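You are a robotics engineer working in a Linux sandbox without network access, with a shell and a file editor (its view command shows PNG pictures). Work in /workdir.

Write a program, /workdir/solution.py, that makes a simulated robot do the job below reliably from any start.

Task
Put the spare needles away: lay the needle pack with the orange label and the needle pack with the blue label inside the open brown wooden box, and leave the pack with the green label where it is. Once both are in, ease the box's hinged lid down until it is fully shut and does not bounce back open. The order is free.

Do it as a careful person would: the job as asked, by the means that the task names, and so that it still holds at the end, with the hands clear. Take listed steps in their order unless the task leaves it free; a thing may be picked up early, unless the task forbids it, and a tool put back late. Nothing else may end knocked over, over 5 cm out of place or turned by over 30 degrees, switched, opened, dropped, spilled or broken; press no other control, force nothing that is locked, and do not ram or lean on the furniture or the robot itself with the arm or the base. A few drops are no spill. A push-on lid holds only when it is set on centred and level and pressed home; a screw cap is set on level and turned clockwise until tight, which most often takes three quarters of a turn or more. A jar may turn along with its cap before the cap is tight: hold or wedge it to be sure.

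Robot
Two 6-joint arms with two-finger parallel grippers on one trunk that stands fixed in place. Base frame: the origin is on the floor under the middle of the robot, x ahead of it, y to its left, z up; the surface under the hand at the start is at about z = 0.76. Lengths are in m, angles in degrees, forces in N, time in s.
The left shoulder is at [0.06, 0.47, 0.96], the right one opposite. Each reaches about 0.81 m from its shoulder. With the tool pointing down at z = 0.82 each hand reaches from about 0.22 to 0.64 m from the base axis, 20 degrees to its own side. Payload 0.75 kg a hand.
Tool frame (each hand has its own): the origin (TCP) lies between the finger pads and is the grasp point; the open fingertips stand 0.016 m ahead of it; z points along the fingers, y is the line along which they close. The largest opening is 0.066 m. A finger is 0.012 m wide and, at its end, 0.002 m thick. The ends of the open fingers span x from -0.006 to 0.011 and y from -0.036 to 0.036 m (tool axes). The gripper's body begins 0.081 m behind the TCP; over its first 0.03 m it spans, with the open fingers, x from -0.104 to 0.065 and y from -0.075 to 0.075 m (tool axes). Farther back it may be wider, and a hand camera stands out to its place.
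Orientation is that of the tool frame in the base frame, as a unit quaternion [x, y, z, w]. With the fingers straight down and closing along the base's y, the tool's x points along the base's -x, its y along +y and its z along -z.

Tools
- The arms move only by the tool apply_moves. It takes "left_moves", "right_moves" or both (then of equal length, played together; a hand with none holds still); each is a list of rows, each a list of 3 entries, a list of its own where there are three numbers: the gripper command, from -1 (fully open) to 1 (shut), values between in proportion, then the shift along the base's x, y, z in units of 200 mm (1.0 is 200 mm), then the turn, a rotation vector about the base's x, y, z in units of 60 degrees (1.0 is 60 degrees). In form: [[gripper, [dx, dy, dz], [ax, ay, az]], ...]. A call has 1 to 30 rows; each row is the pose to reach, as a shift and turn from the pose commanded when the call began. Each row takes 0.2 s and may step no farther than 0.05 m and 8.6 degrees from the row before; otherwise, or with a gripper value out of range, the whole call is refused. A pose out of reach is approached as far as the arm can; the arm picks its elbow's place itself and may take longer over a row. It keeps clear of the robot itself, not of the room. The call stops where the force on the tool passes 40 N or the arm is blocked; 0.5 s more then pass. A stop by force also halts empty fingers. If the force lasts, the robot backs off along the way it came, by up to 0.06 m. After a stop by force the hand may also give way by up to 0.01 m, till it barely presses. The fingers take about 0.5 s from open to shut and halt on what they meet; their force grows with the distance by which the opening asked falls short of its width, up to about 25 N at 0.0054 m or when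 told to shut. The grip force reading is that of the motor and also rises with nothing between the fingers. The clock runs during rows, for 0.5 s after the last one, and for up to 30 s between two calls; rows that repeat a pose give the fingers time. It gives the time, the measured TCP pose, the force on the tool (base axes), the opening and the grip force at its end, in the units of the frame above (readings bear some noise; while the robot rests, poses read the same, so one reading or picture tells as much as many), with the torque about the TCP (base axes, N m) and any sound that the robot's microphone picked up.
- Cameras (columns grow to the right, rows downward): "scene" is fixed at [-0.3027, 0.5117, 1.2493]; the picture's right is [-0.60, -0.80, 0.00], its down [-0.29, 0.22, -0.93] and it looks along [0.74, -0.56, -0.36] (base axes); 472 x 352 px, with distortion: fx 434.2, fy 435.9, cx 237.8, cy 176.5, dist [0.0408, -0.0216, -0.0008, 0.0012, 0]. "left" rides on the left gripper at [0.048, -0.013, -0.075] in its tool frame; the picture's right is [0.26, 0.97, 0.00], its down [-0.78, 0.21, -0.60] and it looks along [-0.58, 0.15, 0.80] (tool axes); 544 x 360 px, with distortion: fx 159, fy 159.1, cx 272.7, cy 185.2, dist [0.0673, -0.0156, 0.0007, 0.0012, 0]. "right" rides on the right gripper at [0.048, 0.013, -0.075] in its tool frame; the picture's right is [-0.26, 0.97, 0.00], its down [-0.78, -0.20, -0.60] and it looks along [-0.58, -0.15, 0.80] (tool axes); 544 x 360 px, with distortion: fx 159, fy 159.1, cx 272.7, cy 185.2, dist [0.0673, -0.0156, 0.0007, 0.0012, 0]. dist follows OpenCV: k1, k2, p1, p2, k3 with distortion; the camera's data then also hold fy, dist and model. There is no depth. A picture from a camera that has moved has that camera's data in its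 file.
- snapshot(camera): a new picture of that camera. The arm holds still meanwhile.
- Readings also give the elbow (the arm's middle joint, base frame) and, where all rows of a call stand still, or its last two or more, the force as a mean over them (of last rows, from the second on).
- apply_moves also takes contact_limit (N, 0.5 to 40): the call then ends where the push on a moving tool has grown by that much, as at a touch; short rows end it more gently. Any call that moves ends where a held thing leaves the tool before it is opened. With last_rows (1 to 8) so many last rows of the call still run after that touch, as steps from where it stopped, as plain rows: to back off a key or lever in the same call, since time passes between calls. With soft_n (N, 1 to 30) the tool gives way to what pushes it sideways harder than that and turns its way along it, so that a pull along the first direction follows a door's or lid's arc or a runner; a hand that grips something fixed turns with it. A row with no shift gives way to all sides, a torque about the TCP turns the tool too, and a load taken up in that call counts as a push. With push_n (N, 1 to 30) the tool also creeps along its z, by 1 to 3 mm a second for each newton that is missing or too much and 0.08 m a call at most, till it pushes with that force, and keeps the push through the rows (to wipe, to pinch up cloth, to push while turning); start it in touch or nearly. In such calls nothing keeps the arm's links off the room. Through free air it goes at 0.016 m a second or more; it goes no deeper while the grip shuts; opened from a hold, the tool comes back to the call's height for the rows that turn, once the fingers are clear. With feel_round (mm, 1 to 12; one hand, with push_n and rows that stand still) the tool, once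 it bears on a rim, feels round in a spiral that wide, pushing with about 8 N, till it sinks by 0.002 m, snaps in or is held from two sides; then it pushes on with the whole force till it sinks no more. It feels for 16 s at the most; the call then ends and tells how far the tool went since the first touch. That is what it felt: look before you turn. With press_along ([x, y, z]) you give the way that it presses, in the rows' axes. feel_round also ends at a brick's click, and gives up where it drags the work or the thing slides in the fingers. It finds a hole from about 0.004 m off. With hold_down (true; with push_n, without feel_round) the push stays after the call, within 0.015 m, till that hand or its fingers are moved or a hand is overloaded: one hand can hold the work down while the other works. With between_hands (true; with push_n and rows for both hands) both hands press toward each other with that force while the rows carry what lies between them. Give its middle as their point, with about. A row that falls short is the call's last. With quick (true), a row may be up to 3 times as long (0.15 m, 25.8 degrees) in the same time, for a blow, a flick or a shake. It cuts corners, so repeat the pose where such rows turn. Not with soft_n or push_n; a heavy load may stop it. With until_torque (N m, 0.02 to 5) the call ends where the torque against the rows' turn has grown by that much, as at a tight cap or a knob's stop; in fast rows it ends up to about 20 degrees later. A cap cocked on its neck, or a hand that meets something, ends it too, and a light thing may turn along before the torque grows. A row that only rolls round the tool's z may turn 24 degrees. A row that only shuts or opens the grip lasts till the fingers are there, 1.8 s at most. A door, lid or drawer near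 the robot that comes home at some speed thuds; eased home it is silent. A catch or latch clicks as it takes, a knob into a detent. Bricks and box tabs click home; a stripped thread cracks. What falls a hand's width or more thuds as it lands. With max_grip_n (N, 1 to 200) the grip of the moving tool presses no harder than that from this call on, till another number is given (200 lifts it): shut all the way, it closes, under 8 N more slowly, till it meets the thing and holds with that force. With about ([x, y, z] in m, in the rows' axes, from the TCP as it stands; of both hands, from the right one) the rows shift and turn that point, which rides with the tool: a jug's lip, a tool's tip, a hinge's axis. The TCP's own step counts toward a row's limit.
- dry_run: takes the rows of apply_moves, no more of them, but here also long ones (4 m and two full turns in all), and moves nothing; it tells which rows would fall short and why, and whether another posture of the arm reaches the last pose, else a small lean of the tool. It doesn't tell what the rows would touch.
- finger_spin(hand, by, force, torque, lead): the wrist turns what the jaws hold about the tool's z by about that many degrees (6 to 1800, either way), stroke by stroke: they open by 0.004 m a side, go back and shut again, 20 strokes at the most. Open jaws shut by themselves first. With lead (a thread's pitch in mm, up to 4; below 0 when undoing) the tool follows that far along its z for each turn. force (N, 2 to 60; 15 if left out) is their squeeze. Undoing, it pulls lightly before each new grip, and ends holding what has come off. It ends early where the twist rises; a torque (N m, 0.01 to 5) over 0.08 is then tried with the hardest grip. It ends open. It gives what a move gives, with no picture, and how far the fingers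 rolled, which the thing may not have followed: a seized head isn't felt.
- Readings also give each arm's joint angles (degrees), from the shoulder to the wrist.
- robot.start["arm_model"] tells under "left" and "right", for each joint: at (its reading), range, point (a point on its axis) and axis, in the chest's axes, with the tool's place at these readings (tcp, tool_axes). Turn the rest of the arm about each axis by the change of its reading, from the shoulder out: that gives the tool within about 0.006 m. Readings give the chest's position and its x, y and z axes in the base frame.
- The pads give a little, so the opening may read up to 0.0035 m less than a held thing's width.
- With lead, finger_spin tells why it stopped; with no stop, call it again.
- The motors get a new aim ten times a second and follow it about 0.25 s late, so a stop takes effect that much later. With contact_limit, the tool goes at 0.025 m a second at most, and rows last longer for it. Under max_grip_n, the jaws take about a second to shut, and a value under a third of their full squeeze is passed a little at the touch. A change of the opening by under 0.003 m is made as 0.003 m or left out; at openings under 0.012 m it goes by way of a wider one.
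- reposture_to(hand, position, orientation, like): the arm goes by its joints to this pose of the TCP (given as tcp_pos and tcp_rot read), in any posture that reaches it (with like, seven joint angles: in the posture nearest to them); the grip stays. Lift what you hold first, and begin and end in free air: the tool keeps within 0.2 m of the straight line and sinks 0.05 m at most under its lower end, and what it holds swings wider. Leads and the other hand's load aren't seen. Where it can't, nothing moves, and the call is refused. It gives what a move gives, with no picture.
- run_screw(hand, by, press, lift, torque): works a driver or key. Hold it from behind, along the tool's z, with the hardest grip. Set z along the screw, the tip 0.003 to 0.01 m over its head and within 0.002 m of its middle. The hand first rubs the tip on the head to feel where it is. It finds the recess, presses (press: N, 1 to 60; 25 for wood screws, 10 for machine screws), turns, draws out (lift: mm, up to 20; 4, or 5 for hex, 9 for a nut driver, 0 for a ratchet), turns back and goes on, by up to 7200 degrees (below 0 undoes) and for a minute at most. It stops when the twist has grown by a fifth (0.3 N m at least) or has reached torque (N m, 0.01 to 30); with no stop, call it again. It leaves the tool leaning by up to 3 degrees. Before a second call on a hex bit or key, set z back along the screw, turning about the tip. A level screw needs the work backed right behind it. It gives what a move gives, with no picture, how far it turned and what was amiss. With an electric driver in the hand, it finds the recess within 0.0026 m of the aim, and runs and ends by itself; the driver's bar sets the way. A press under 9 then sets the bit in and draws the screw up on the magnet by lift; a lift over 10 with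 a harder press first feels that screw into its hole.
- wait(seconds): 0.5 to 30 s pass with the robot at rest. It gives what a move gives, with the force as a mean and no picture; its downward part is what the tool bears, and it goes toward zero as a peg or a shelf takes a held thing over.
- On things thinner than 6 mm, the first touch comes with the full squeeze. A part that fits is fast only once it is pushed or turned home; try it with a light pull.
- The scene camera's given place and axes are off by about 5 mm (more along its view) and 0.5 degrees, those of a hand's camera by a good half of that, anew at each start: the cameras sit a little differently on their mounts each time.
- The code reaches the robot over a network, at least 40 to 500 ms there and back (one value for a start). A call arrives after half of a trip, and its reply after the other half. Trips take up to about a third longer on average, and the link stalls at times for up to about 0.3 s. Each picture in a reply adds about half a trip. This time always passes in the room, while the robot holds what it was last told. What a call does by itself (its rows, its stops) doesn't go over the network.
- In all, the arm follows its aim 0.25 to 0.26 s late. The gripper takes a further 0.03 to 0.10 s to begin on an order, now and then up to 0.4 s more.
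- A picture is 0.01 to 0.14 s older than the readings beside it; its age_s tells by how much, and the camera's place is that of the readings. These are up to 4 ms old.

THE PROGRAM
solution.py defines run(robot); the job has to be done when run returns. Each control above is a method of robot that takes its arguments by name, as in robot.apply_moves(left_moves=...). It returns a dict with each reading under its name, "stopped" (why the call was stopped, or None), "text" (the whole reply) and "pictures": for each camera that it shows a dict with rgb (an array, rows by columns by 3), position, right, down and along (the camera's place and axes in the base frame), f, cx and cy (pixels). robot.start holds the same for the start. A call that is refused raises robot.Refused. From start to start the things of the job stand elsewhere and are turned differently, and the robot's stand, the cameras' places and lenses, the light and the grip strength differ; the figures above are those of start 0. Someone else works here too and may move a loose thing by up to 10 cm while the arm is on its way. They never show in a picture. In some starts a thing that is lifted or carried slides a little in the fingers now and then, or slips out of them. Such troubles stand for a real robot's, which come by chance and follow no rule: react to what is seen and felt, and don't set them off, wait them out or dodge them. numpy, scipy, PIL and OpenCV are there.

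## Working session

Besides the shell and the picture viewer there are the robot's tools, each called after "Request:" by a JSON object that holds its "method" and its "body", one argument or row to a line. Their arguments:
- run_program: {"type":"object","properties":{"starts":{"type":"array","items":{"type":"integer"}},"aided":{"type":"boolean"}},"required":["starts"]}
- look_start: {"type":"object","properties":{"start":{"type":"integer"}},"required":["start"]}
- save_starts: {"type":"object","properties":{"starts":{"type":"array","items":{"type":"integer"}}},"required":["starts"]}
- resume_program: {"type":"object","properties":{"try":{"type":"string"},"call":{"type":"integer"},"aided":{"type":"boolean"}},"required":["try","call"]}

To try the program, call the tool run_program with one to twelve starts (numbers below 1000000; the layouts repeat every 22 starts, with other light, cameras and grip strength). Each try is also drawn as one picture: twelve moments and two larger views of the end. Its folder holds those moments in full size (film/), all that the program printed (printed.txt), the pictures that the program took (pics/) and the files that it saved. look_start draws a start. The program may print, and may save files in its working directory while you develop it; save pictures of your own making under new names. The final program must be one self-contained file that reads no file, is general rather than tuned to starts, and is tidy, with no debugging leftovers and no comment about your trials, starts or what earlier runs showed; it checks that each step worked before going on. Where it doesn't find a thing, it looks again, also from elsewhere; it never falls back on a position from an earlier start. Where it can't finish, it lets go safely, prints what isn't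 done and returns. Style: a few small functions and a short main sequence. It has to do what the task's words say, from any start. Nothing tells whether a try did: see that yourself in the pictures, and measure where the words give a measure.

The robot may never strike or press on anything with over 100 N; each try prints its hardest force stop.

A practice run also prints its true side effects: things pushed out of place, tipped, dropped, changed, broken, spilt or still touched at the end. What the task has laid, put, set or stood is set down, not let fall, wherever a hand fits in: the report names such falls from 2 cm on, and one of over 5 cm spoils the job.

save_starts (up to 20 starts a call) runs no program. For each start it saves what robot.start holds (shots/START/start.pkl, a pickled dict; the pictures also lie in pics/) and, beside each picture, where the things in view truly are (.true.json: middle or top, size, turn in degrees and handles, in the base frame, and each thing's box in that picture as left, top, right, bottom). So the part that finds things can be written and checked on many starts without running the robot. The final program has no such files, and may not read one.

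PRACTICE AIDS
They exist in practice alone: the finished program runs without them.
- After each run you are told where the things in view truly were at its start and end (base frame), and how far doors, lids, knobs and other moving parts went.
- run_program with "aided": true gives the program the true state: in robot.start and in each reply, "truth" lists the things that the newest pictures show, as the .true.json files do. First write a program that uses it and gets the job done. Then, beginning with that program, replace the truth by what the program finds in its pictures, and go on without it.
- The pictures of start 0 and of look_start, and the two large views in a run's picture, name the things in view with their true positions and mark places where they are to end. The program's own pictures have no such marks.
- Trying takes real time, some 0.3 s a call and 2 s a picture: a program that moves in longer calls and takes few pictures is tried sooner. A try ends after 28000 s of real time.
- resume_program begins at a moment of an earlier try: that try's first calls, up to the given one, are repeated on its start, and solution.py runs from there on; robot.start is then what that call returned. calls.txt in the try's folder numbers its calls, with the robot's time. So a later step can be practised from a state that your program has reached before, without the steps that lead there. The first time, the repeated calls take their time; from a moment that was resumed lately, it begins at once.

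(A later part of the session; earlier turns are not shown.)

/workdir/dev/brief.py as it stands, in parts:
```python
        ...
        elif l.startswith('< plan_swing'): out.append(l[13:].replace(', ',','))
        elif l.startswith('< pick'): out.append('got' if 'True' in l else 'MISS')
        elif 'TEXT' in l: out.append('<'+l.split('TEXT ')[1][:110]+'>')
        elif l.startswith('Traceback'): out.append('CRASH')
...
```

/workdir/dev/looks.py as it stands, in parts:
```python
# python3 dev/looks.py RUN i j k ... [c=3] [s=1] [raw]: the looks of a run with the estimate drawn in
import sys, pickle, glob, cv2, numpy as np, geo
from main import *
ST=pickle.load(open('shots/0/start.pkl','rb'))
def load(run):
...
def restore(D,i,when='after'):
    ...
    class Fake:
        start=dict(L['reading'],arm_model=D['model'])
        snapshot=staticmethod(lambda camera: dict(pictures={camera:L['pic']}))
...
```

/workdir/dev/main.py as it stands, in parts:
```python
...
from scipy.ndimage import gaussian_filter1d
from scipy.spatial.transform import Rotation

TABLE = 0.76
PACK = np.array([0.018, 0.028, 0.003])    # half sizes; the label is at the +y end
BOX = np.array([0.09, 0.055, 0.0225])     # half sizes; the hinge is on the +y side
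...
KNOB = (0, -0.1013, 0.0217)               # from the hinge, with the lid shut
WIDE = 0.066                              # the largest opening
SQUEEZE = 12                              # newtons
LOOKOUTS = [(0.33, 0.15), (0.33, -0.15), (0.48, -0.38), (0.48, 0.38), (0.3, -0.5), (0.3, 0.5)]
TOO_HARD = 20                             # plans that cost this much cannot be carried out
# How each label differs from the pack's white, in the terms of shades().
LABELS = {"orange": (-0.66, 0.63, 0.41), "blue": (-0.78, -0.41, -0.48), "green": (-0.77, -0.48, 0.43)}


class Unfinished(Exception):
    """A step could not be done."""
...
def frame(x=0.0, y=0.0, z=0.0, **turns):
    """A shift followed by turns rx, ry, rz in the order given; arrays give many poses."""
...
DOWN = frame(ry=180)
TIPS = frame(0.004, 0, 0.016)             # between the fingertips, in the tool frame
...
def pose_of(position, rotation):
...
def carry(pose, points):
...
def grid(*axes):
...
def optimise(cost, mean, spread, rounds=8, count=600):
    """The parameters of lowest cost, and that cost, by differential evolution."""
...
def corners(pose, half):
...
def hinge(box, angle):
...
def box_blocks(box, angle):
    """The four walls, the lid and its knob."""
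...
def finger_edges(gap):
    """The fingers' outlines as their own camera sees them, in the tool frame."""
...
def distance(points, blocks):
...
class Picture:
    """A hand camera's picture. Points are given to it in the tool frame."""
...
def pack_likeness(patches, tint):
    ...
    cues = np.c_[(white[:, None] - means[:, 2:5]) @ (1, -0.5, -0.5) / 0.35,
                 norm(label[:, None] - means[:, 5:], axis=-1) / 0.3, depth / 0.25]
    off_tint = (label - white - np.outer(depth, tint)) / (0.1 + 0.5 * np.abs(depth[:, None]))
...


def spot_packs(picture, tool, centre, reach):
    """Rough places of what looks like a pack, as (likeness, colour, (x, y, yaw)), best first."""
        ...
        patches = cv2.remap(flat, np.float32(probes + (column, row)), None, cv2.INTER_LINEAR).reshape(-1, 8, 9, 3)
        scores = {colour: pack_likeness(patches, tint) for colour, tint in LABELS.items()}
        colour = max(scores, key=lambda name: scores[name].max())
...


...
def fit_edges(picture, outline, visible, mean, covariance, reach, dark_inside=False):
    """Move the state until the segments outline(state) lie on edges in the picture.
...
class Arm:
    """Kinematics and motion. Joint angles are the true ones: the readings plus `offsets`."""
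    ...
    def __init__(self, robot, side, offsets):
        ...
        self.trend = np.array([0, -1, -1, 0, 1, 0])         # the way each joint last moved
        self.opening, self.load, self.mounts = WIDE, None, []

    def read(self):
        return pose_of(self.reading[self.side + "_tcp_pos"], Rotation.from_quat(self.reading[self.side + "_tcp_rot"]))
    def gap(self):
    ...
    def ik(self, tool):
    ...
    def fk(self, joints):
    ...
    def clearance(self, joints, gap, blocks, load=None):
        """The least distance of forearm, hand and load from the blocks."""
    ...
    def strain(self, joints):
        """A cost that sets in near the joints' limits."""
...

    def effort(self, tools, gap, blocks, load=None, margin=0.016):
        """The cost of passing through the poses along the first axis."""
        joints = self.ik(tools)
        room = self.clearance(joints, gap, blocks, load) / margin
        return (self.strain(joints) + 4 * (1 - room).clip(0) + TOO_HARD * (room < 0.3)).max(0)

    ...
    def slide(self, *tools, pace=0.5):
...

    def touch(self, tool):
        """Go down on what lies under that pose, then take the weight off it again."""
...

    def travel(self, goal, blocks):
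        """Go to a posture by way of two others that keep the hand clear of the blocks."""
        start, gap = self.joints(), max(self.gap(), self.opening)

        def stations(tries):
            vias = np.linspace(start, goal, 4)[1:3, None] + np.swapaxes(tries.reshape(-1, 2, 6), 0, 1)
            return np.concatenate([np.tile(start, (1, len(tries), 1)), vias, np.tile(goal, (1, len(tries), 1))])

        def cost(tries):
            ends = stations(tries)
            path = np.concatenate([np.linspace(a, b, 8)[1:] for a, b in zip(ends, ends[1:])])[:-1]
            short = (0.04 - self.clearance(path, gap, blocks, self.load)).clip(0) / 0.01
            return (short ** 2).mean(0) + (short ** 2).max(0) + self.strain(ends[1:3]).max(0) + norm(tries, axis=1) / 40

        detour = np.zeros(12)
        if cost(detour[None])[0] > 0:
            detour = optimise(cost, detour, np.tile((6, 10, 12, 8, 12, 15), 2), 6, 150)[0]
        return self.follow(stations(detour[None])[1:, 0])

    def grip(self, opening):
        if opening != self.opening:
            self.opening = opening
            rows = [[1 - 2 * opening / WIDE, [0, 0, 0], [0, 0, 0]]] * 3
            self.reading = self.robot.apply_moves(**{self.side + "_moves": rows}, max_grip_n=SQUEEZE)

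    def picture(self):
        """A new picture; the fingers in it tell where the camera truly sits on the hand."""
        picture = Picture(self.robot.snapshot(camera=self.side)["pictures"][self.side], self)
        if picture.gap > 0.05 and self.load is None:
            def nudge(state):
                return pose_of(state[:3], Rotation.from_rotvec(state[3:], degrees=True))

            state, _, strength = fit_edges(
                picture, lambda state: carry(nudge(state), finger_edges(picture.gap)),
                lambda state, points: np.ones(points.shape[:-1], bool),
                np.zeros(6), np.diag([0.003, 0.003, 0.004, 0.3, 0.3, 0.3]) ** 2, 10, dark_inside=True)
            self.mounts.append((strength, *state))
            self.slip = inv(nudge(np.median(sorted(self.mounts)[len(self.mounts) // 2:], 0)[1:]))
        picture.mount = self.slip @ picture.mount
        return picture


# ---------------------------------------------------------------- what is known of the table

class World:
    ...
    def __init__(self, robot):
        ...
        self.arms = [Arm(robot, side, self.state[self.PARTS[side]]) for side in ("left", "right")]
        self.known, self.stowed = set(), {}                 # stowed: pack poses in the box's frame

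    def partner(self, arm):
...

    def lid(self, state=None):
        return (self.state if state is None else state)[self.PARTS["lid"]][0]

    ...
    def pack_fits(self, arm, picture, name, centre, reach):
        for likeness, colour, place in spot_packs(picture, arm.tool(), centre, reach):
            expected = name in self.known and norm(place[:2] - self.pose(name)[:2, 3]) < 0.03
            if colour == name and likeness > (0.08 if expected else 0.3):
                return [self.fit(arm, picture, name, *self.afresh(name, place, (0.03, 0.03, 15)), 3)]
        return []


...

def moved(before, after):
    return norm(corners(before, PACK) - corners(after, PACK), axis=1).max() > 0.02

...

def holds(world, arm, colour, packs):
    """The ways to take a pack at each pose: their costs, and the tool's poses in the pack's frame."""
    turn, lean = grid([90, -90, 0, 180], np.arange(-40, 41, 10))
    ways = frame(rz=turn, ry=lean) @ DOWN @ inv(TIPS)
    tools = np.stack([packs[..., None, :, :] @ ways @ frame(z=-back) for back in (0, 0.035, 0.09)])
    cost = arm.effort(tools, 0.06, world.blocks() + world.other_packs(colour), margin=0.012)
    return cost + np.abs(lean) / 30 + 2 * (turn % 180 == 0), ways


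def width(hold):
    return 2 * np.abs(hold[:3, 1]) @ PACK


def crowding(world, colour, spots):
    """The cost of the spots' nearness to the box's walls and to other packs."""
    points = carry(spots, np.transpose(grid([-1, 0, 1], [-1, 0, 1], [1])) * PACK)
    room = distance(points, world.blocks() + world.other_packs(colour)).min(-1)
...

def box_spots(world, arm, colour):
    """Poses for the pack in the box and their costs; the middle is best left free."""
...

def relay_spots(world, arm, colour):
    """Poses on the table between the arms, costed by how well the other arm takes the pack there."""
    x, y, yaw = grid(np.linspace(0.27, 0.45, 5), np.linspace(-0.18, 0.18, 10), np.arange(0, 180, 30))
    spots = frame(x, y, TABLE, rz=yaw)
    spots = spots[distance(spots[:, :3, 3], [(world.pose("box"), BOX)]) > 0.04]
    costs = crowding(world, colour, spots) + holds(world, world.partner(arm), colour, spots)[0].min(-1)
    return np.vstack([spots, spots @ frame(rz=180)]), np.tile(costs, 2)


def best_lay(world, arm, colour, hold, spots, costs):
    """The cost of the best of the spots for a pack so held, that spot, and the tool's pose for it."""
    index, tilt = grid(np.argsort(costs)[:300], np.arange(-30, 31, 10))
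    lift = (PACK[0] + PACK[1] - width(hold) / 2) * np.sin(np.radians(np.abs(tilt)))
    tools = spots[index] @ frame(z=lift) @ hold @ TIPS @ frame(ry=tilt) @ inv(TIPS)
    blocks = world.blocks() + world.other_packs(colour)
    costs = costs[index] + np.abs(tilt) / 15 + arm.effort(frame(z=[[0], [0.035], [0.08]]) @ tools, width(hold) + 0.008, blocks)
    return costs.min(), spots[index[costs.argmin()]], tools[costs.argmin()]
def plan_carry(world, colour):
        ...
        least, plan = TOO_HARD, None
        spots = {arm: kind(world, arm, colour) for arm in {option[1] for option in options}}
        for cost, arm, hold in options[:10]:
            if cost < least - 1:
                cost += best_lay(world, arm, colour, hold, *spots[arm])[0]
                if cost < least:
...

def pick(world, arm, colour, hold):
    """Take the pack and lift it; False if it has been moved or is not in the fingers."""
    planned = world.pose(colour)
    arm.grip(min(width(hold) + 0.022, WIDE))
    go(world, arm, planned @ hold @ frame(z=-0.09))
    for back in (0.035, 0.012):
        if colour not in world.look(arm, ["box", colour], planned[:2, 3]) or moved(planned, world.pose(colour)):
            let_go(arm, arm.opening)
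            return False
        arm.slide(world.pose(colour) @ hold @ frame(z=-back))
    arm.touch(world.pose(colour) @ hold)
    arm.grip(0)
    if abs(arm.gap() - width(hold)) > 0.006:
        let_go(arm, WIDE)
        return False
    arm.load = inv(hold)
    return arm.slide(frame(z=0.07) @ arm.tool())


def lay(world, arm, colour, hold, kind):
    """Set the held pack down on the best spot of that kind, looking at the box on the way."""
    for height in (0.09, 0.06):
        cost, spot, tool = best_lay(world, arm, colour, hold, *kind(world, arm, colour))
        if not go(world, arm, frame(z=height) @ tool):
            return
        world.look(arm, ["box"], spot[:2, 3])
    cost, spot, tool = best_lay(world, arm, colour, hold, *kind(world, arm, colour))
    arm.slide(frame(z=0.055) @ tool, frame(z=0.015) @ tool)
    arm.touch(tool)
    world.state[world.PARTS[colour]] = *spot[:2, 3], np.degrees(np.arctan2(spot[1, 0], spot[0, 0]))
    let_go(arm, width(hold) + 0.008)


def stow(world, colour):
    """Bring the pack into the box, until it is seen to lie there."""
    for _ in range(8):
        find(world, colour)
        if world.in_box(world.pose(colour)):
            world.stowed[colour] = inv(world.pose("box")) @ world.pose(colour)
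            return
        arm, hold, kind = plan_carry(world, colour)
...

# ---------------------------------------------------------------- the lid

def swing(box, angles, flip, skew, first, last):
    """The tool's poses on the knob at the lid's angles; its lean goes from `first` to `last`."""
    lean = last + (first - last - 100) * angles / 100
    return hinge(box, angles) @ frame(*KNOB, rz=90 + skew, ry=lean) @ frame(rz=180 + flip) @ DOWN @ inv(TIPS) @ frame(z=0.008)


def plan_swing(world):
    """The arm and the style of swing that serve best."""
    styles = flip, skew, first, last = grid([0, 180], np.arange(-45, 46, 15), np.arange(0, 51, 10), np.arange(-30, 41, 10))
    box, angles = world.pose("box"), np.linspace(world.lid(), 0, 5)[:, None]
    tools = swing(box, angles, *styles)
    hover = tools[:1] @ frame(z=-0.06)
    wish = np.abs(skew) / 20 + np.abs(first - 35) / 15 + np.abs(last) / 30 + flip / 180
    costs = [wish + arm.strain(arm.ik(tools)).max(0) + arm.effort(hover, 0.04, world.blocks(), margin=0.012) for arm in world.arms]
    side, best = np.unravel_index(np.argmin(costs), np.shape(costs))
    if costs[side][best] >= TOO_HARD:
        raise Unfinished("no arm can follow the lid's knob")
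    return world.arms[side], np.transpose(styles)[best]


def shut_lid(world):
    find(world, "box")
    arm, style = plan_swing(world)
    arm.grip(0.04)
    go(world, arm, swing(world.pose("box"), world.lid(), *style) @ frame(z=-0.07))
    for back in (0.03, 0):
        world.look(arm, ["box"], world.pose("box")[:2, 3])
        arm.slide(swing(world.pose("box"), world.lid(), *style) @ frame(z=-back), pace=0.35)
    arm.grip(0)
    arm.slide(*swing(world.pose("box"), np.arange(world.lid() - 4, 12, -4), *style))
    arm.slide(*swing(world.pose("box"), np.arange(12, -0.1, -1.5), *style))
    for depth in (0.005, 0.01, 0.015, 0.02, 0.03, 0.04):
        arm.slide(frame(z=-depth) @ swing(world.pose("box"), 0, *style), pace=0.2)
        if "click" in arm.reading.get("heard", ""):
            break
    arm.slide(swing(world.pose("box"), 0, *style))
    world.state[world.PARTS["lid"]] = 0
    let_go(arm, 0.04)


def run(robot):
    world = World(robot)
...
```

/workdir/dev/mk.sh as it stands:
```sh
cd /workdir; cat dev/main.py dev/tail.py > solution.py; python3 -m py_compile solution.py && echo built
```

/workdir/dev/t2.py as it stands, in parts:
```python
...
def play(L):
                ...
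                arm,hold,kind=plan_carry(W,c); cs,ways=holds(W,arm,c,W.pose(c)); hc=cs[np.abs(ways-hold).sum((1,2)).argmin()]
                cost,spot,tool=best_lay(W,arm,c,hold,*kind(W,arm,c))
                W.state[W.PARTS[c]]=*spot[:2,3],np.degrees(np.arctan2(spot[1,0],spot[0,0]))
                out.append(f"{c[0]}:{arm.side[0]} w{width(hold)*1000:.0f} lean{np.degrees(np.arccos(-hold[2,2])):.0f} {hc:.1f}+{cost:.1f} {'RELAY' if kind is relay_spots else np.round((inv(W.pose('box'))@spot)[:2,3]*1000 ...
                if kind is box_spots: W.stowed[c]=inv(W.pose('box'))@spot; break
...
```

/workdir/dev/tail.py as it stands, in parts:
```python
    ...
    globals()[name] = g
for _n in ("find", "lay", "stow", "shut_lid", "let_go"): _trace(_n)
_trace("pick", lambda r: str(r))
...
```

```bash
cd /workdir; cp dev/main.py dev/main_v1.py; python3 - <<'EOF'
s=open('dev/main.py').read()
def rep(a,b,n=1):
    global s
    assert s.count(a)>=1,a
    s=s.replace(a,b)
def between(a,b,new):
    global s
    i=s.index(a); j=s.index(b,i) if b else len(s); s=s[:i]+new+s[j:]
rep("from scipy.spatial.transform import Rotation","from scipy.spatial import Delaunay\nfrom scipy.spatial.transform import Rotation")
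rep("SQUEEZE = 12                              # newtons\n","")
rep('''"green": (-0.77, -0.48, 0.43)}''','''"green": (-0.77, -0.48, 0.43)}
FACES = {**LABELS, "back": (0, 0, 0)}''')
rep("norm(label[:, None] - means[:, 5:], axis=-1) / 0.3, depth / 0.25]","norm(label[:, None] - means[:, 5:], axis=-1) / 0.3, (depth + 1 - norm(tint)) / 0.25]")
rep("for colour, tint in LABELS.items()}","for colour, tint in FACES.items()}")
# ---- arm
rep('''        self.opening, self.load, self.mounts = WIDE, None, []
''','''        self.opening, self.load, self.mounts = WIDE, None, []
        self.calibrate(Picture(robot.start["pictures"][side], self))
''')
between("    def touch(self, tool):","# ---------------------------------------------------------------- what is known",'''    def travel(self, goal, blocks):
        """Go to a posture by a short way that keeps hand and load clear of the blocks."""
        share = np.linspace(0, 1, 16)
        plain = self.fk(np.linspace(self.joints(), goal, len(share)))
        bends = np.array([np.interp(share, (0, 0.2, 0.5, 0.8, 1), peak) for peak in np.eye(5)[1:4]])

        def paths(tries):
            return frame(*np.einsum("bs,tbx->xst", bends, tries.reshape(-1, 3, 3))) @ plain[:, None]

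        def cost(tries):
            tools = paths(tries)
            joints = self.ik(tools)
            short = (0.03 - self.clearance(joints, max(self.gap(), self.opening), blocks, self.load)).clip(0) / 0.01
            length = norm(np.diff(tools[..., :3, 3], axis=0), axis=-1).sum(0)
            wraps = (np.abs(np.diff(joints, axis=0)) > 60).any(-1)
            return 10 * length + (short ** 3).sum(0) + 3 * self.strain(joints).mean(0) + 100 * wraps.any(0)

        detour = optimise(cost, np.zeros(9), np.tile((0.03, 0.03, 0.05), 3), 12, 120)[0]
        return self.follow(self.ik(paths(detour[None])[1:, 0]))

    def force(self):
        return np.array(self.reading[self.side + "_wrist_force"])

    def nudge(self, shift=(0, 0, 0), **options):
        rows = [[1 - 2 * self.opening / WIDE, list(np.divide(shift, 0.2)), [0, 0, 0]]] * 3
        self.reading = self.robot.apply_moves(**{self.side + "_moves": rows}, **options)

    def bear(self, force):
        """Shift the aim a little, towards pushing straight down with that force."""
        self.nudge(((self.force() - (0, 0, force)) * (0.0001, 0.0001, 0.0003)).clip(-0.003, 0.003))

    def touch(self, tool):
        """Go down on what lies under that pose and rest on it lightly; False if the arm was stopped."""
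        arrived = self.slide(frame(z=-0.003) @ tool, pace=0.25)
        for _ in range(5):
            if self.force()[2] > 8:
                self.bear(2)
        return arrived

    def grip(self, opening, force=12):
        if opening != self.opening:
            self.opening = opening
            self.nudge(max_grip_n=force)

    def calibrate(self, picture):
        """The open fingers in a picture tell where the camera truly sits on the hand."""
        def shifted(state):
            return pose_of(state[:3], Rotation.from_rotvec(state[3:], degrees=True))

        state, _, strength = fit_edges(
            picture, lambda state: carry(shifted(state), finger_edges(picture.gap)),
            lambda state, points: np.ones(points.shape[:-1], bool),
            np.zeros(6), np.diag([0.003, 0.003, 0.004, 0.3, 0.3, 0.3]) ** 2, 10, dark_inside=True)
        self.mounts.append((strength, *state))
        self.slip = inv(shifted(np.median(sorted(self.mounts)[len(self.mounts) // 2:], 0)[1:]))

    def picture(self):
        picture = Picture(self.robot.snapshot(camera=self.side)["pictures"][self.side], self)
        if picture.gap > 0.05 and self.load is None:
            self.calibrate(picture)
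        picture.mount = self.slip @ picture.mount
        return picture


''')
# ---- world
rep('''        self.known, self.stowed = set(), {}                 # stowed: pack poses in the box's frame
''','''        self.known, self.dropped = set(), set()
        self.stowed = {}                                    # pack poses in the box's frame
''')
rep('''    def lid(self, state=None):''','''    def put(self, name, pose):
        self.state[self.PARTS[name]] = *pose[:2, 3], np.degrees(np.arctan2(pose[1, 0], pose[0, 0]))

    def lid(self, state=None):''')
rep('''        for likeness, colour, place in spot_packs(picture, arm.tool(), centre, reach):
            expected = name in self.known and norm(place[:2] - self.pose(name)[:2, 3]) < 0.03
            if colour == name and likeness > (0.08 if expected else 0.3):
''','''        for likeness, face, place in spot_packs(picture, arm.tool(), centre, reach):
            away = norm(place[:2] - self.pose(name)[:2, 3]) if name in self.known else 1
            overturned = (face == "back" and name in self.dropped and away < 0.2
                          and distance(np.r_[place[:2], TABLE], self.other_packs(name)) > 0.012)
            if (face == name or overturned) and likeness > (0.08 if away < 0.03 else 0.3):
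''')
between("def holds(world","def width(hold)",'''def holds(world, arm, colour, packs):
    """The ways to take a pack at each pose: their costs, and the tool's poses in the pack's frame."""
    costs, ways, lean = [], [], np.arange(-40, 41, 10)
    for turn, extra in ((90, 0), (-90, 0), (0, 2), (180, 2)):
        ways.append(frame(rz=turn, ry=lean) @ DOWN @ inv(TIPS))
        tools = np.stack([packs[..., None, :, :] @ ways[-1] @ frame(z=-back) for back in (0, 0.035, 0.09)])
        costs.append(arm.effort(tools, opening(ways[-1][0]), world.blocks() + world.other_packs(colour), 0.012)
                     + np.abs(lean) / 30 + extra)
    return np.concatenate(costs, -1), np.concatenate(ways)


def opening(hold):
    return min(width(hold) + 0.018, WIDE)


''')
rep('''    def effort(self, tools, gap, blocks, load=None, margin=0.016):''','''    def effort(self, tools, gap, blocks, margin=0.016):''')
rep("room = self.clearance(joints, gap, blocks, load) / margin","room = self.clearance(joints, gap, blocks) / margin")
between("def relay_spots(","def best_lay(",'''def relay_spots(world, arm, colour):
    """Poses on the table between the known things, costed by how well the pack goes on from there."""
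    things = np.vstack([corners(world.pose(name), BOX if name == "box" else PACK)[:, :2] for name in world.known])
    x, y, yaw = grid(*(np.arange(low, high, 0.025) for low, high in zip(things.min(0), things.max(0))), np.arange(0, 180, 20))
    spots = frame(x, y, TABLE, rz=yaw)[Delaunay(things).find_simplex(np.c_[x, y]) >= 0]
    spots = spots[distance(spots[:, :3, 3], [(world.pose("box"), BOX)]) > 0.04]
    spots = spots[arm.strain(arm.ik(spots @ frame(z=0.03) @ DOWN))... ]
''')
between("def relay_spots(","def best_lay(",'''def relay_spots(world, arm, colour):
    """Poses on the table between the known things, costed by how well the pack goes on from there."""
    things = np.vstack([corners(world.pose(name), BOX if name == "box" else PACK)[:, :2] for name in world.known])
    random = np.random.default_rng(0)
    places = random.uniform(things.min(0), things.max(0), (1500, 2))
    spots = frame(*places.T, TABLE, rz=random.uniform(0, 180, len(places)))[Delaunay(things).find_simplex(places) >= 0]
    spots = spots[distance(spots[:, :3, 3], [(world.pose("box"), BOX)]) > 0.035]
    costs = np.full(len(spots), np.inf)
    for taker in world.arms:
        laying = best_lay(world, taker, colour, frame(rz=90) @ DOWN @ inv(TIPS), *box_spots(world, taker, colour))[0]
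        if laying < TOO_HARD:
            costs = np.minimum(costs, laying + holds(world, taker, colour, spots)[0].min(-1))
    return np.vstack([spots, spots @ frame(rz=180)]), np.tile(costs + crowding(world, colour, spots), 2)


''')
rep("box_spots(world, taker, colour)","box_spots(world, colour)")
rep("def box_spots(world, arm, colour)","def box_spots(world, colour)")
rep("def relay_spots(world, arm, colour)","def relay_spots(world, colour)")
rep("spots = {arm: kind(world, arm, colour) for arm in {option[1] for option in options}}","spots = kind(world, colour)")
rep("*spots[arm])","*spots)")
rep("*kind(world, arm, colour)","*kind(world, colour)")
between("def pick(world","# ---------------------------------------------------------------- the lid",'''def pick(world, arm, colour, hold):
    """Close the fingers on the pack; False if it has been moved or is not between them."""
    planned = world.pose(colour)
    arm.grip(opening(hold))
    go(world, arm, planned @ hold @ frame(z=-0.09))
    for back in (0.035, 0.012):
        if colour not in world.look(arm, ["box", colour], planned[:2, 3]) or moved(planned, world.pose(colour)):
            return False
        arm.slide(world.pose(colour) @ hold @ frame(z=-back))
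    arm.touch(world.pose(colour) @ hold)
    arm.grip(0)
    return abs(arm.gap() - width(hold)) < 0.004


def lay(world, arm, colour, hold, kind):
    """Lift the pack and set it down on the best spot of that kind; False if it is lost on the way."""
    arm.load = inv(hold)
    if not arm.slide(frame(z=0.04) @ arm.tool()):
        return False
    cost, spot, tool = best_lay(world, arm, colour, hold, *kind(world, colour))
    if not go(world, arm, frame(z=0.06) @ tool):
        return False
    world.look(arm, ["box"], spot[:2, 3])
    cost, spot, tool = best_lay(world, arm, colour, hold, *kind(world, colour))
    return (go(world, arm, frame(z=0.055) @ tool) and arm.slide(frame(z=0.015) @ tool) and arm.touch(tool)
            and abs(arm.gap() - width(hold)) < 0.004)


def stow(world, colour):
    """Bring the pack into the box, until it has been set down there and is seen to lie there."""
    laid = False
    for _ in range(8):
        find(world, colour)
        if laid and world.in_box(world.pose(colour)):
            world.stowed[colour] = inv(world.pose("box")) @ world.pose(colour)
            return
        arm, hold, kind = plan_carry(world, colour)
        if pick(world, arm, colour, hold):
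            laid = lay(world, arm, colour, hold, kind)
            world.put(colour, arm.tool() @ arm.load)
            if not laid:
                world.dropped.add(colour)
        let_go(arm, min(width(hold) + 0.01, WIDE))
    raise Unfinished(f"{colour} did not stay in the fingers")


''')
between("def swing(box","def run(robot)",'''def swing(box, angles, flip, skew, first, last):
    """The tool's poses on the knob at the lid's angles. It turns with the lid, from one lean to the other."""
    lean = np.maximum(first + angles - 100, np.minimum(last, last + (first - last) * angles / 100))
    grasp = frame(*KNOB, rz=90 + skew, ry=lean - angles) @ frame(rz=180 + flip) @ DOWN @ inv(TIPS)
    return hinge(box, angles) @ frame(z=0.001) @ grasp @ frame(z=0.008)


def plan_swing(world):
    """The arm and the style of swing that serve best."""
    styles = flip, skew, first, last = grid([0, 180], np.arange(-45, 46, 15), np.arange(10, 61, 5), np.arange(-40, 41, 10))
    box, angles = world.pose("box"), np.linspace(world.lid(), 0, 6)
    stages = [(swing(box, angle, *styles)[None], box_blocks(box, angle)[:5]) for angle in angles]
    stages.append((stages[0][0] @ frame(z=-0.06), world.blocks()))
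    wish = np.abs(skew) / 20 + np.abs(first - 40) / 25 + np.abs(last) / 30 + (40 - first + last).clip(0) / 15 + flip / 180
    costs = [wish + np.max([arm.effort(tools, 0.036, blocks, 0.006) for tools, blocks in stages], 0) for arm in world.arms]
    side, best = np.unravel_index(np.argmin(costs), np.shape(costs))
    if costs[side][best] >= TOO_HARD:
        raise Unfinished("no arm can follow the lid's knob")
    return world.arms[side], np.transpose(styles)[best]


def press_home(arm):
    """Push down harder and harder; True once the catch has clicked."""
    for _ in range(20):
        if "click" in arm.reading.get("heard", ""):
            return True
        arm.bear(36)
    return False


def shut_lid(world):
    find(world, "box")
    arm, style = plan_swing(world)
    arm.grip(0.036)
    go(world, arm, swing(world.pose("box"), world.lid(), *style) @ frame(z=-0.07))
    for back in (0.03, 0):
        world.look(arm, ["box"], world.pose("box")[:2, 3])
        arm.slide(swing(world.pose("box"), world.lid(), *style) @ frame(z=-back), pace=0.35)
    arm.grip(0, force=3)
    arm.slide(*swing(world.pose("box"), np.arange(world.lid() - 4, 12, -4), *style))
    arm.slide(*swing(world.pose("box"), np.arange(12, -0.1, -1.5), *style))
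    press_home(arm)
    arm.touch(arm.tool())
    world.state[world.PARTS["lid"]] = 0
    let_go(arm, 0.036)


''')
open('dev/main.py','w').write(s)
t=open('dev/t2.py').read().replace("*kind(W,arm,c)","*kind(W,c)").replace("'RELAY' if","'RELAY'+str(spot[:2,3].round(2)) if")
open('dev/t2.py','w').write(t)
t=open('dev/tail.py').read().replace('''for _n in ("find", "lay", "stow", "shut_lid", "let_go"): _trace(_n)''','''for _n in ("find", "stow", "shut_lid", "let_go"): _trace(_n)
_trace("lay", lambda r: str(r))''')
open('dev/tail.py','w').write(t)
t=open('dev/looks.py').read().replace("start=dict(L['reading'],arm_model=D['model'])","start=dict(L['reading'],arm_model=D['model'],pictures=dict(left=L['pic'],right=L['pic']))").replace("ST=pickle","Arm.calibrate0=Arm.calibrate; Arm.calibrate=lambda s,p: None\nST=pickle")
open('dev/looks.py','w').write(t)
EOF
OMP_NUM_THREADS=1 OPENBLAS_NUM_THREADS=1 python3 dev/t2.py
```

```text
0 12s o:r w36 lean10 0.3+2.3 RELAY[ 0.3  -0.09] | o:l w36 lean20 0.7+1.7 [30.  0.] | b:l w36 lean10 0.3+1.3 [-30.   0.] | lid r [  0 -15  55  30]
1 3s o:r w36 lean10 0.3+1.0 [-30.   0.] | b:l w36 lean10 0.3+1.3 [30.  0.] | lid l [ 0  0 40  0]
2 2s o:l w36 lean10 0.7+1.0 [30. -0.] | b:l w36 lean10 0.3+1.3 [-30.   0.] | lid l [  0   0  35 -10]
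3 5s o:r w36 lean0 0.0+3.2 [-30.   0.] | b:l w36 lean0 0.0+3.9 [30.  0.] | lid l [ 0  0 50 10]
4 11s o:r w36 lean10 0.3+1.0 [30.  0.] | b:l w36 lean20 0.7+3.0 RELAY[0.31 0.08] | b:r w36 lean20 0.7+1.7 [-30.   0.] | lid r [  0 -30  30 -10]
5 9s o:r w36 lean0 0.0+3.0 [42.  0.] | b:r w56 lean40 3.3+6.8 RELAY[ 0.49 -0.53] | b:r w36 lean0 0.0+6.8 [-30.   0.] | lid r [ 0  0 60 20]
6 3s o:r w36 lean10 0.3+1.0 [30.  0.] | b:l w36 lean0 0.0+2.9 [-30.   0.] | lid r [ 0  0 40  0]
7 3s o:r w36 lean10 0.3+1.0 [30.  0.] | b:l w36 lean10 0.3+1.3 [-30.   0.] | lid r [  0  15  35 -10]
8 3s o:r w36 lean10 0.3+1.1 [30.  0.] | b:l w36 lean10 0.3+1.3 [-30.   0.] | lid l [ 0  0 50 10]
9 3s o:l w36 lean10 0.3+1.0 [30.  0.] | b:l w36 lean10 0.3+1.3 [-30.  -0.] | lid l [  0 -15  40   0]
10 3s o:r w36 lean10 0.3+1.0 [-30.  -0.] | b:l w36 lean10 0.3+1.3 [30. -0.] | lid l [ 0  0 40  0]
11 3s o:r w36 lean10 0.3+2.7 [-30.   0.] | b:l w36 lean10 0.3+1.3 [30.  0.] | lid l [ 0  0 40  0]
12 11s o:r w36 lean10 0.3+1.0 [-30.  -0.] | b:l w36 lean10 0.3+5.4 RELAY[ 0.32 -0.18] | b:r w36 lean10 0.3+1.6 [30.  0.] | lid l [ 0  0 50 20]
13 3s o:r w36 lean10 0.3+1.0 [30.  0.] | b:l w36 lean10 0.3+1.3 [-30.   0.] | lid l [  0 -15  40   0]
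14 11s o:r w36 lean10 1.0+1.0 [30.  0.] | b:l w36 lean10 0.3+3.3 RELAY[0.46 0.05] | b:r w36 lean20 1.5+1.7 [-30.   0.] | lid r [ 0  0 40  0]
15 4s o:r w36 lean10 0.3+2.0 [30.  0.] | b:l w36 lean0 0.0+2.9 [-30.   0.] | lid r [ 0  0 60 20]
16 12s o:r w36 lean0 0.0+2.3 RELAY[ 0.28 -0.02] | o:l w36 lean0 0.0+2.3 [-30.   0.] | b:l w36 lean0 0.0+2.9 [30. -0.] | lid l [180   0  15 -20]
17 5s o:r w36 lean0 0.0+5.7 [-30.   0.] | b:l w36 lean0 0.0+2.6 [42. -0.] | lid l [ 0  0 40  0]
18 2s o:r w36 lean10 1.5+1.4 [30.  0.] | b:l w36 lean10 0.3+1.3 [-30.   0.] | lid l [180 -45  30 -10]
19 3s o:r w36 lean0 0.0+2.6 [42.  0.] | b:l w36 lean10 0.3+1.0 [-30.  -0.] | lid r [ 0  0 60 20]
20 5s o:r w36 lean0 0.0+5.7 [-30.   0.] | b:l w36 lean0 0.0+2.6 [42.  0.] | lid l [ 0  0 40  0]
21 3s o:r w36 lean10 0.3+1.0 [30.  0.] | b:l w36 lean0 0.0+3.2 [-30.   0.] | lid r [ 0 15 40  0]
```

```bash
cd /workdir; cat > dev/ed.py <<'EOF'
s=open('/workdir/dev/main.py').read()
def rep(a,b):
    global s
    assert s.count(a)>=1,a
    s=s.replace(a,b)
def between(a,b,new):
    global s
    i=s.index(a); j=s.index(b,i) if b else len(s); s=s[:i]+new+s[j:]
def save(): open('/workdir/dev/main.py','w').write(s)
EOF
python3 - <<'EOF'
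import sys; sys.path.insert(0,'dev')
from ed import *
between("    def touch(self, tool):","    def grip(self",'''    def relax(self):
        """Take the weight off what the tool presses on, without leaving it."""
        for _ in range(12):
            if self.force()[2] > 8:
                self.bear(2)

    def touch(self, tool):
        """Go down on what lies under that pose and rest on it; False if the arm was stopped."""
        arrived = self.slide(frame(z=-0.003) @ tool, pace=0.25)
        self.relax()
        return arrived

''')
rep("    arm.touch(arm.tool())\n","    arm.relax()\n")
rep("np.maximum(first + angles - 100, np.minimum(last, last + (first - last) * angles / 100))","np.maximum(first + angles - 100, np.minimum(first, last))")
rep('''def moved(before, after):
    return norm(corners(before, PACK) - corners(after, PACK), axis=1).max() > 0.02''','''def moved(before, after, half):
    return norm(corners(before, half) - corners(after, half), axis=1).max() > 0.02''')
rep("moved(planned, world.pose(colour))","moved(planned, world.pose(colour), PACK)")
between("    cost, spot, tool = best_lay(world, arm, colour, hold, *kind(world, colour))\n    if not go","def stow(",'''    for height in (0.06, 0.09, 0.12, 0.06):
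        box = world.pose("box")
        cost, spot, tool = best_lay(world, arm, colour, hold, *kind(world, colour))
        if not go(world, arm, frame(z=height) @ tool):
            return False
        if kind is relay_spots or world.look(arm, ["box"], spot[:2, 3]) and not moved(box, world.pose("box"), BOX):
            break
    tool = world.pose("box") @ inv(box) @ tool
    return (arm.slide(frame(z=0.055) @ tool, frame(z=0.015) @ tool) and arm.touch(tool)
            and abs(arm.gap() - width(hold)) < 0.004)


''')
save()
EOF
sed -i "s/        elif l.startswith('< pick')/        elif l.startswith('< lay'): out.append('laid' if 'True' in l else 'LOST')\n        elif l.startswith('< pick')/; s/l.split('TEXT ')\[1\]\[:110\]/l.split('TEXT ')[1].split('; the comm')[0][:110]/" dev/brief.py; bash dev/mk.sh
```

```text
built
```

Request:
{"method": "run_program", "body": {
  "starts": [0,2,3,5]
}}

```text
start 0: the program ran to its end; ended at 435 s after 150 calls; force stops 1, the hardest at 40 N; side effects: none; picture: runs/011_start0/film.png
truly, at the start (base frame, m): needle pack middle [0.317, -0.122, 0.763], turned -21.0 degrees; needle box top [0.38, 0.077, 0.766], turned 165.0 degrees; needle pack middle [0.355, 0.206, 0.763], turned 127.0 degrees; needle box lid middle [0.361, 0.009, 0.864], turned to 100.0 degrees (shut 0.0, open 100.0); needle box middle [0.38, 0.077, 0.782], turned 165.0 degrees; needle pack middle [0.385, -0.252, 0.763], turned -90.0 degrees; fabric offcut middle [0.595, 0.322, 0.761], its own corners [[0.547, 0.332, 0.761], [0.551, 0.308, 0.761], [0.643, 0.313, 0.761], [0.638, 0.338, 0.761]], 100% lying open; fabric offcut middle [0.594, 0.361, 0.761], its own corners [[0.55, 0.383, 0.761], [0.548, 0.359, 0.761], [0.638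, 0.341, 0.761], [0.64, 0.365, 0.761]], 100% lying open; jersey swatch middle [0.59, 0.244, 0.76], its own corners [[0.525, 0.285, 0.76], [0.529, 0.2, 0.76], [0.654, 0.204, 0.76], [0.65, 0.288, 0.76]], 100% lying open; woven swatch middle [0.59, 0.019, 0.761], its own corners [[0.524, 0.059, 0.761], [0.53, -0.026, 0.761], [0.655, -0.02, 0.761], [0.649, 0.064, 0.761]], 100% lying open; woven swatch middle [0.595, 0.134, 0.761], its own corners [[0.536, 0.183, 0.761], [0.529, 0.099, 0.761], [0.653, 0.085, 0.761], [0.66, 0.169, 0.761]], 100% lying open; tailors chalk middle [0.702, 0.296, 0.763], turned -60.0 degrees; tailors chalk middle [0.703, 0.235, 0.763], turned -90.0 degrees; needle air button middle [0.746, -0.24, 0.983], slid to -0.0 (shut 0.0, open 0.003); striped fabric middle [0.667, 0.586, 0.773], its own corners [[0.543, 0.731, 0.773], [0.546, 0.457, 0.775], [0.774, 0.45, 0.773], [0.77, 0.723, 0.773]], 100% lying open; tweezers middle [0.688, 0.08, 0.764], turned -90.0 degrees
truly, at the end (base frame, m): needle pack middle [0.351, 0.082, 0.817], turned -14.0 degrees; needle box top [0.379, 0.077, 0.766], turned 165.0 degrees; needle pack middle [0.355, 0.206, 0.763], turned 127.0 degrees; needle box lid middle [0.381, 0.081, 0.81], turned to -0.0 degrees (shut 0.0, open 100.0); needle pack middle [0.385, -0.252, 0.763], turned -90.0 degrees; fabric offcut middle [0.594, 0.361, 0.761], its own corners [[0.55, 0.383, 0.761], [0.548, 0.359, 0.761], [0.638, 0.341, 0.761], [0.64, 0.365, 0.761]], 100% lying open; fabric offcut middle [0.595, 0.322, 0.761], its own corners [[0.547, 0.332, 0.761], [0.551, 0.308, 0.761], [0.643, 0.313, 0.761], [0.638, 0.338, 0.761]], 100% lying open; yellow tension dial middle [0.741, -0.425, 1.026], turned to -0.0 degrees (shut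 -60.0, open 60.0); green tension dial middle [0.741, -0.398, 1.026], turned to -0.0 degrees (shut -60.0, open 60.0); blue tension dial middle [0.741, -0.451, 1.026], turned to -0.0 degrees (shut -60.0, open 60.0); red tension dial middle [0.741, -0.372, 1.026], turned to -0.0 degrees (shut -60.0, open 60.0); pedal middle [0.592, -0.6, 0.797], turned to -0.0 degrees (shut 0.0, open 12.0); jersey swatch middle [0.59, 0.244, 0.76], its own corners [[0.525, 0.285, 0.76], [0.529, 0.2, 0.76], [0.654, 0.204, 0.76], [0.65, 0.288, 0.76]], 100% lying open; foot control middle [0.592, -0.6, 0.769], turned -90.0 degrees; front cover middle [0.667, -0.43, 0.786], turned to 90.0 degrees (shut 0.0, open 90.0); needle box middle [0.379, 0.077, 0.782], turned 165.0 degrees
truly, parts that move: needle box lid turns from 0 (shut) to 100 (open) degrees: 100 at the start, -0 to 100 on the way, -0 at the end; needle air button slides from 0 (shut) to 3 (open) mm: -0 at the start, -0 to -0 on the way, -0 at the end; pedal turns from 0 (shut) to 12 (open) degrees: -0 at the start, -0 to -0 on the way, -0 at the end; yellow tension dial turns from -60 (shut) to 60 (open) degrees: -0 at the start, -0 to -0 on the way, -0 at the end; blue tension dial turns from -60 (shut) to 60 (open) degrees: -0 at the start, -0 to -0 on the way, -0 at the end; green tension dial turns from -60 (shut) to 60 (open) degrees: -0 at the start, -0 to -0 on the way, -0 at the end; red tension dial turns from -60 (shut) to 60 (open) degrees: -0 at the start, -0 to -0 on the way, -0 at the end; tweezer leg turns from 0 (shut) to 5 (open) degrees: -0 at the start, -0 to -0 on the way, -0 at the end
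Not done: orange did not stay in the fingers

start 2: the program ran to its end; ended at 181 s after 74 calls; force stops 0; side effects: none; picture: runs/011_start2/film.png
truly, at the start (base frame, m): needle pack middle [0.377, -0.021, 0.763], turned 137.0 degrees; needle box top [0.306, 0.13, 0.766], turned 83.0 degrees; needle pack middle [0.445, 0.27, 0.763], turned 75.0 degrees; needle box lid middle [0.236, 0.138, 0.864], turned to 100.0 degrees (shut 0.0, open 100.0); needle box middle [0.306, 0.13, 0.782], turned 83.0 degrees; needle pack middle [0.335, -0.167, 0.763], turned -90.0 degrees; jersey swatch middle [0.54, 0.394, 0.76], its own corners [[0.475, 0.435, 0.76], [0.479, 0.35, 0.76], [0.604, 0.353, 0.76], [0.6, 0.438, 0.76]], 100% lying open; fabric offcut middle [0.545, 0.472, 0.761], its own corners [[0.497, 0.482, 0.761], [0.501, 0.458, 0.761], [0.593, 0.463, 0.761], [0.588, 0.488, 0.761]], 100% lying open; fabric offcut middle [0.544, 0.511, 0.761], its own corners [[0.5, 0.533, 0.761], [0.498, 0.508, 0.761], [0.589, 0.49, 0.761], [0.59, 0.515, 0.761]], 100% lying open; woven swatch middle [0.545, 0.284, 0.761], its own corners [[0.486, 0.333, 0.761], [0.479, 0.249, 0.761], [0.603, 0.235, 0.761], [0.61, 0.319, 0.761]], 100% lying open; tailors chalk middle [0.653, 0.385, 0.763], turned -90.0 degrees; tailors chalk middle [0.653, 0.446, 0.763], turned -60.0 degrees; woven swatch middle [0.54, 0.169, 0.761], its own corners [[0.474, 0.209, 0.761], [0.48, 0.124, 0.761], [0.605, 0.13, 0.761], [0.599, 0.214, 0.761]], 100% lying open; tweezer leg middle [0.632, 0.238, 0.764], turned to -0.0 degrees (shut 0.0, open 5.0); needle air button middle [0.696, -0.09, 0.983], slid to -0.0 (shut 0.0, open 0.003); lint brush middle [0.671, 0.268, 0.765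], turned -85.0 degrees
truly, at the end (base frame, m): needle box lid middle [0.329, 0.135, 0.81], turned to -0.0 degrees (shut 0.0, open 100.0); pedal middle [0.542, -0.45, 0.797], turned to -0.0 degrees (shut 0.0, open 12.0); foot control middle [0.542, -0.45, 0.769], turned -90.0 degrees; jersey swatch middle [0.54, 0.394, 0.76], its own corners [[0.475, 0.435, 0.76], [0.479, 0.35, 0.76], [0.604, 0.353, 0.76], [0.6, 0.438, 0.76]], 100% lying open; fabric offcut middle [0.545, 0.472, 0.761], its own corners [[0.497, 0.482, 0.761], [0.501, 0.458, 0.761], [0.593, 0.463, 0.761], [0.588, 0.488, 0.761]], 100% lying open; fabric offcut middle [0.544, 0.511, 0.761], its own corners [[0.5, 0.533, 0.761], [0.498, 0.508, 0.761], [0.589, 0.49, 0.761], [0.59, 0.515, 0.761]], 100% lying open; needle pack middle [0.335, -0.167, 0.763], turned -90.0 degrees; serger plug middle [0.535, -0.635, 0.801], turned -90.0 degrees; blue tension dial middle [0.69, -0.301, 1.026], turned to -0.0 degrees (shut -60.0, open 60.0); woven swatch middle [0.545, 0.284, 0.761], its own corners [[0.486, 0.333, 0.761], [0.479, 0.249, 0.761], [0.603, 0.235, 0.761], [0.61, 0.319, 0.761]], 100% lying open; yellow tension dial middle [0.691, -0.275, 1.026], turned to -0.0 degrees (shut -60.0, open 60.0); needle box middle [0.325, 0.135, 0.782], turned 84.0 degrees; front cover middle [0.617, -0.28, 0.786], turned to 90.0 degrees (shut 0.0, open 90.0); woven swatch middle [0.54, 0.169, 0.761], its own corners [[0.474, 0.209, 0.761], [0.48, 0.124, 0.761], [0.605, 0.13, 0.761], [0.599, 0.214, 0.761]], 100% lying open
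truly, parts that move: needle box lid turns from 0 (shut) to 100 (open) degrees: 100 at the start, -0 to 100 on the way, -0 at the end; tweezer leg turns from 0 (shut) to 5 (open) degrees: -0 at the start, -0 to -0 on the way, -0 at the end; needle air button slides from 0 (shut) to 3 (open) mm: -0 at the start, -0 to -0 on the way, -0 at the end; pedal turns from 0 (shut) to 12 (open) degrees: -0 at the start, -0 to -0 on the way, -0 at the end; front cover turns from 0 (shut) to 90 (open) degrees: 90 at the start, 90 to 90 on the way, 90 at the end; looper air button slides from 0 (shut) to 2 (open) mm: -0 at the start, -0 to -0 on the way, -0 at the end; needle bar slides from 0 (shut) to 25 (open) mm: 0 at the start, 0 to 0 on the way, 0 at the end; blue tension dial turns from -60 (shut) to 60 (open) degrees: -0 at the start, -0 to -0 on the way, -0 at the end

start 3: the program ran to its end; ended at 236 s after 97 calls; force stops 0; side effects: none; picture: runs/011_start3/film.png
truly, at the start (base frame, m): needle pack middle [0.363, -0.139, 0.763], turned 113.0 degrees; needle box top [0.432, 0.055, 0.766], turned 0.0 degrees; needle pack middle [0.308, 0.371, 0.763], turned -169.0 degrees; needle box lid middle [0.432, 0.126, 0.864], turned to 100.0 degrees (shut 0.0, open 100.0); needle pack middle [0.317, -0.2, 0.763], turned -90.0 degrees; needle box middle [0.432, 0.055, 0.782], turned 0.0 degrees; woven swatch middle [0.59, 0.219, 0.761], its own corners [[0.524, 0.259, 0.761], [0.53, 0.174, 0.761], [0.655, 0.18, 0.761], [0.649, 0.264, 0.761]], 100% lying open; woven swatch middle [0.595, 0.334, 0.761], its own corners [[0.536, 0.383, 0.761], [0.529, 0.299, 0.761], [0.653, 0.285, 0.761], [0.66, 0.369, 0.761]], 100% lying open
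truly, at the end (base frame, m): needle box top [0.431, 0.057, 0.766], turned 0.0 degrees; needle box lid middle [0.431, 0.053, 0.812], turned to 2.6 degrees (shut 0.0, open 100.0); pedal middle [0.592, -0.4, 0.797], turned to -0.0 degrees (shut 0.0, open 12.0); needle pack middle [0.317, -0.2, 0.763], turned -90.0 degrees; foot control middle [0.592, -0.4, 0.769], turned -90.0 degrees; serger plug middle [0.585, -0.585, 0.801], turned -90.0 degrees; woven swatch middle [0.59, 0.219, 0.761], its own corners [[0.524, 0.259, 0.761], [0.53, 0.174, 0.761], [0.655, 0.18, 0.761], [0.649, 0.264, 0.761]], 100% lying open
truly, parts that move: needle box lid turns from 0 (shut) to 100 (open) degrees: 100 at the start, 2.6 to 100 on the way, 2.6 at the end; pedal turns from 0 (shut) to 12 (open) degrees: -0 at the start, -0 to -0 on the way, -0 at the end; blue tension dial turns from -60 (shut) to 60 (open) degrees: -0 at the start, -0 to -0 on the way, -0 at the end; needle air button slides from 0 (shut) to 3 (open) mm: -0 at the start, -0 to -0 on the way, -0 at the end; needle bar slides from 0 (shut) to 25 (open) mm: 0 at the start, 0 to 0 on the way, 0 at the end; red tension dial turns from -60 (shut) to 60 (open) degrees: -0 at the start, -0 to -0 on the way, -0 at the end; green tension dial turns from -60 (shut) to 60 (open) degrees: -0 at the start, -0 to -0 on the way, -0 at the end; front cover turns from 0 (shut) to 90 (open) degrees: 90 at the start, 90 to 90 on the way, 90 at the end

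start 5: the program ran to its end; ended at 212 s after 80 calls; force stops 1, the hardest at 40 N; side effects: needle pack was dropped, not set down; needle pack was let fall 5 cm into its place; picture: runs/011_start5/film.png
truly, at the start (base frame, m): needle pack middle [0.444, -0.566, 0.763], turned -102.0 degrees; needle pack middle [0.675, -0.22, 0.763], turned -6.0 degrees; needle box lid middle [0.599, -0.458, 0.864], turned to 100.0 degrees (shut 0.0, open 100.0); needle pack middle [0.39, -0.649, 0.763], turned -135.0 degrees
truly, at the end (base frame, m): needle pack middle [0.659, -0.476, 0.818], turned 152.0 degrees; needle box lid middle [0.659, -0.412, 0.812], turned to 2.6 degrees (shut 0.0, open 100.0); needle pack middle [0.39, -0.649, 0.763], turned -135.0 degrees; needle box middle [0.656, -0.415, 0.782], turned 128.0 degrees
truly, parts that move: needle box lid turns from 0 (shut) to 100 (open) degrees: 100 at the start, 2.6 to 100 on the way, 2.6 at the end; tweezer leg turns from 0 (shut) to 5 (open) degrees: -0 at the start, -0 to -0 on the way, -0 at the end; needle air button slides from 0 (shut) to 3 (open) mm: -0 at the start, -0 to -0 on the way, -0 at the end; red tension dial turns from -60 (shut) to 60 (open) degrees: -0 at the start, -0 to -0 on the way, -0 at the end; front cover turns from 0 (shut) to 90 (open) degrees: 90 at the start, 90 to 90 on the way, 90 at the end; needle bar slides from 0 (shut) to 25 (open) mm: 0 at the start, 0 to 0 on the way, 0 at the end; presser foot slides from -1 (shut) to 5 (open) mm: -0 at the start, -0 to -0 on the way, -0 at the end; pedal turns from 0 (shut) to 12 (open) degrees: -0 at the start, -0 to -0 on the way, -0 at the end
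Not done: blue cannot be brought to the box from where it lies
```

```bash
cd /workdir; python3 dev/brief.py 011
```

```text
011_start0 f 0l:bXo f 1l:bXgo 
   ORANGE f 2r:bXgo [r RELAY] 3r:o 4r:o got laid f 5r:bXo [l] 6l:Xo 7l:Xo got 8l: <stopped in row 4 (left hand): the held thing left the tool> LOST f 9l:bgo [r cross RELAY] 10r:Xo MISS f 11r:go [r cross RELAY] 12r:Xo 13r:Xo got laid f 14r:bo [l] 15l:Xo 16l:Xo MISS f 17r:o [l] 18l:o 19l:Xo MISS f 20r:Xo [l] 21l:Xo 22l:o got 23l: 24l: 25l: 26l: <heard: click> <stops so far: 1, the hardest at 40 N | stopped in row 3 (left hand): the force on the tool passed its limit at> LOST <stops so far: 1, the hardest at 40 N> <stops so far: 1, the hardest at 40 N> f <stops so far: 1, the hardest at 40 N> <stops so far: 1, the hardest at 40 N> <stops so far: 1, the hardest at 40 N> 27l:bgo [l] <stops so far: 1, the hardest at 40 N> <stops so far: 1, the hardest at 40 N> <stops so far: 1, the hardest at 40 N> 28l: MISS <stops so far: 1, the hardest at 40 N> <stops so far: 1, the hardest at 40 N> <stops so far: 1, the hardest at 40 N> <stops so far: 1, the hardest at 40 N> Not done: orange did not stay in the fingers
011_start2 f 0l:bXo f 1l:bX 
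   ORANGE f 2l:Xgo [l] 3l:o 4l:o got 5l:X laid f 6l:bXgo 
   BLUE f 7l:bX [l] 8l:b 9l:b got 10l:X laid f 11l:bXgo 
   LID f 12l:bXgo left [0,0,35,-10] 13l:X 14l:X <heard: click> 
011_start3 f 0l:bXo f 1l:bXo 
   ORANGE f 2r:Xgo [r] 3r:Xo 4r:o got 5r:X laid f 6l:bXo 
   BLUE f 7l:bX [l] 8l:bX 9l:bX got 10l:X laid f 11l:bXo 
   LID f 12l:bXo left [0,0,50,10] 13l:X 14l:X <stopped in row 4 (left hand): the held thing left the tool> <stopped in row 8 (left hand): the held thing left the tool> 
011_start5 f 0l: 1r:b 2r:Xgo f 3r:bX 
   ORANGE f 4r:Xgo [r] 5r:Xo 6r:o got 7r:X laid f 8r:bXo 
   BLUE f 9r:bXo [r cross RELAY] 10r:bX 11r:bX got laid f 12r:bX [r] 13r:b 14r:b got 15r:X <stops so far: 1, the hardest at 40 N | stopped in row 11 (right hand): the force on the tool passed its limit > LOST <stops so far: 1, the hardest at 40 N> <stops so far: 1, the hardest at 40 N> f <stops so far: 1, the hardest at 40 N> <stops so far: 1, the hardest at 40 N> <stops so far: 1, the hardest at 40 N> 16r:b <stops so far: 1, the hardest at 40 N> Not done: blue cannot be brought to the box from where it lies
```

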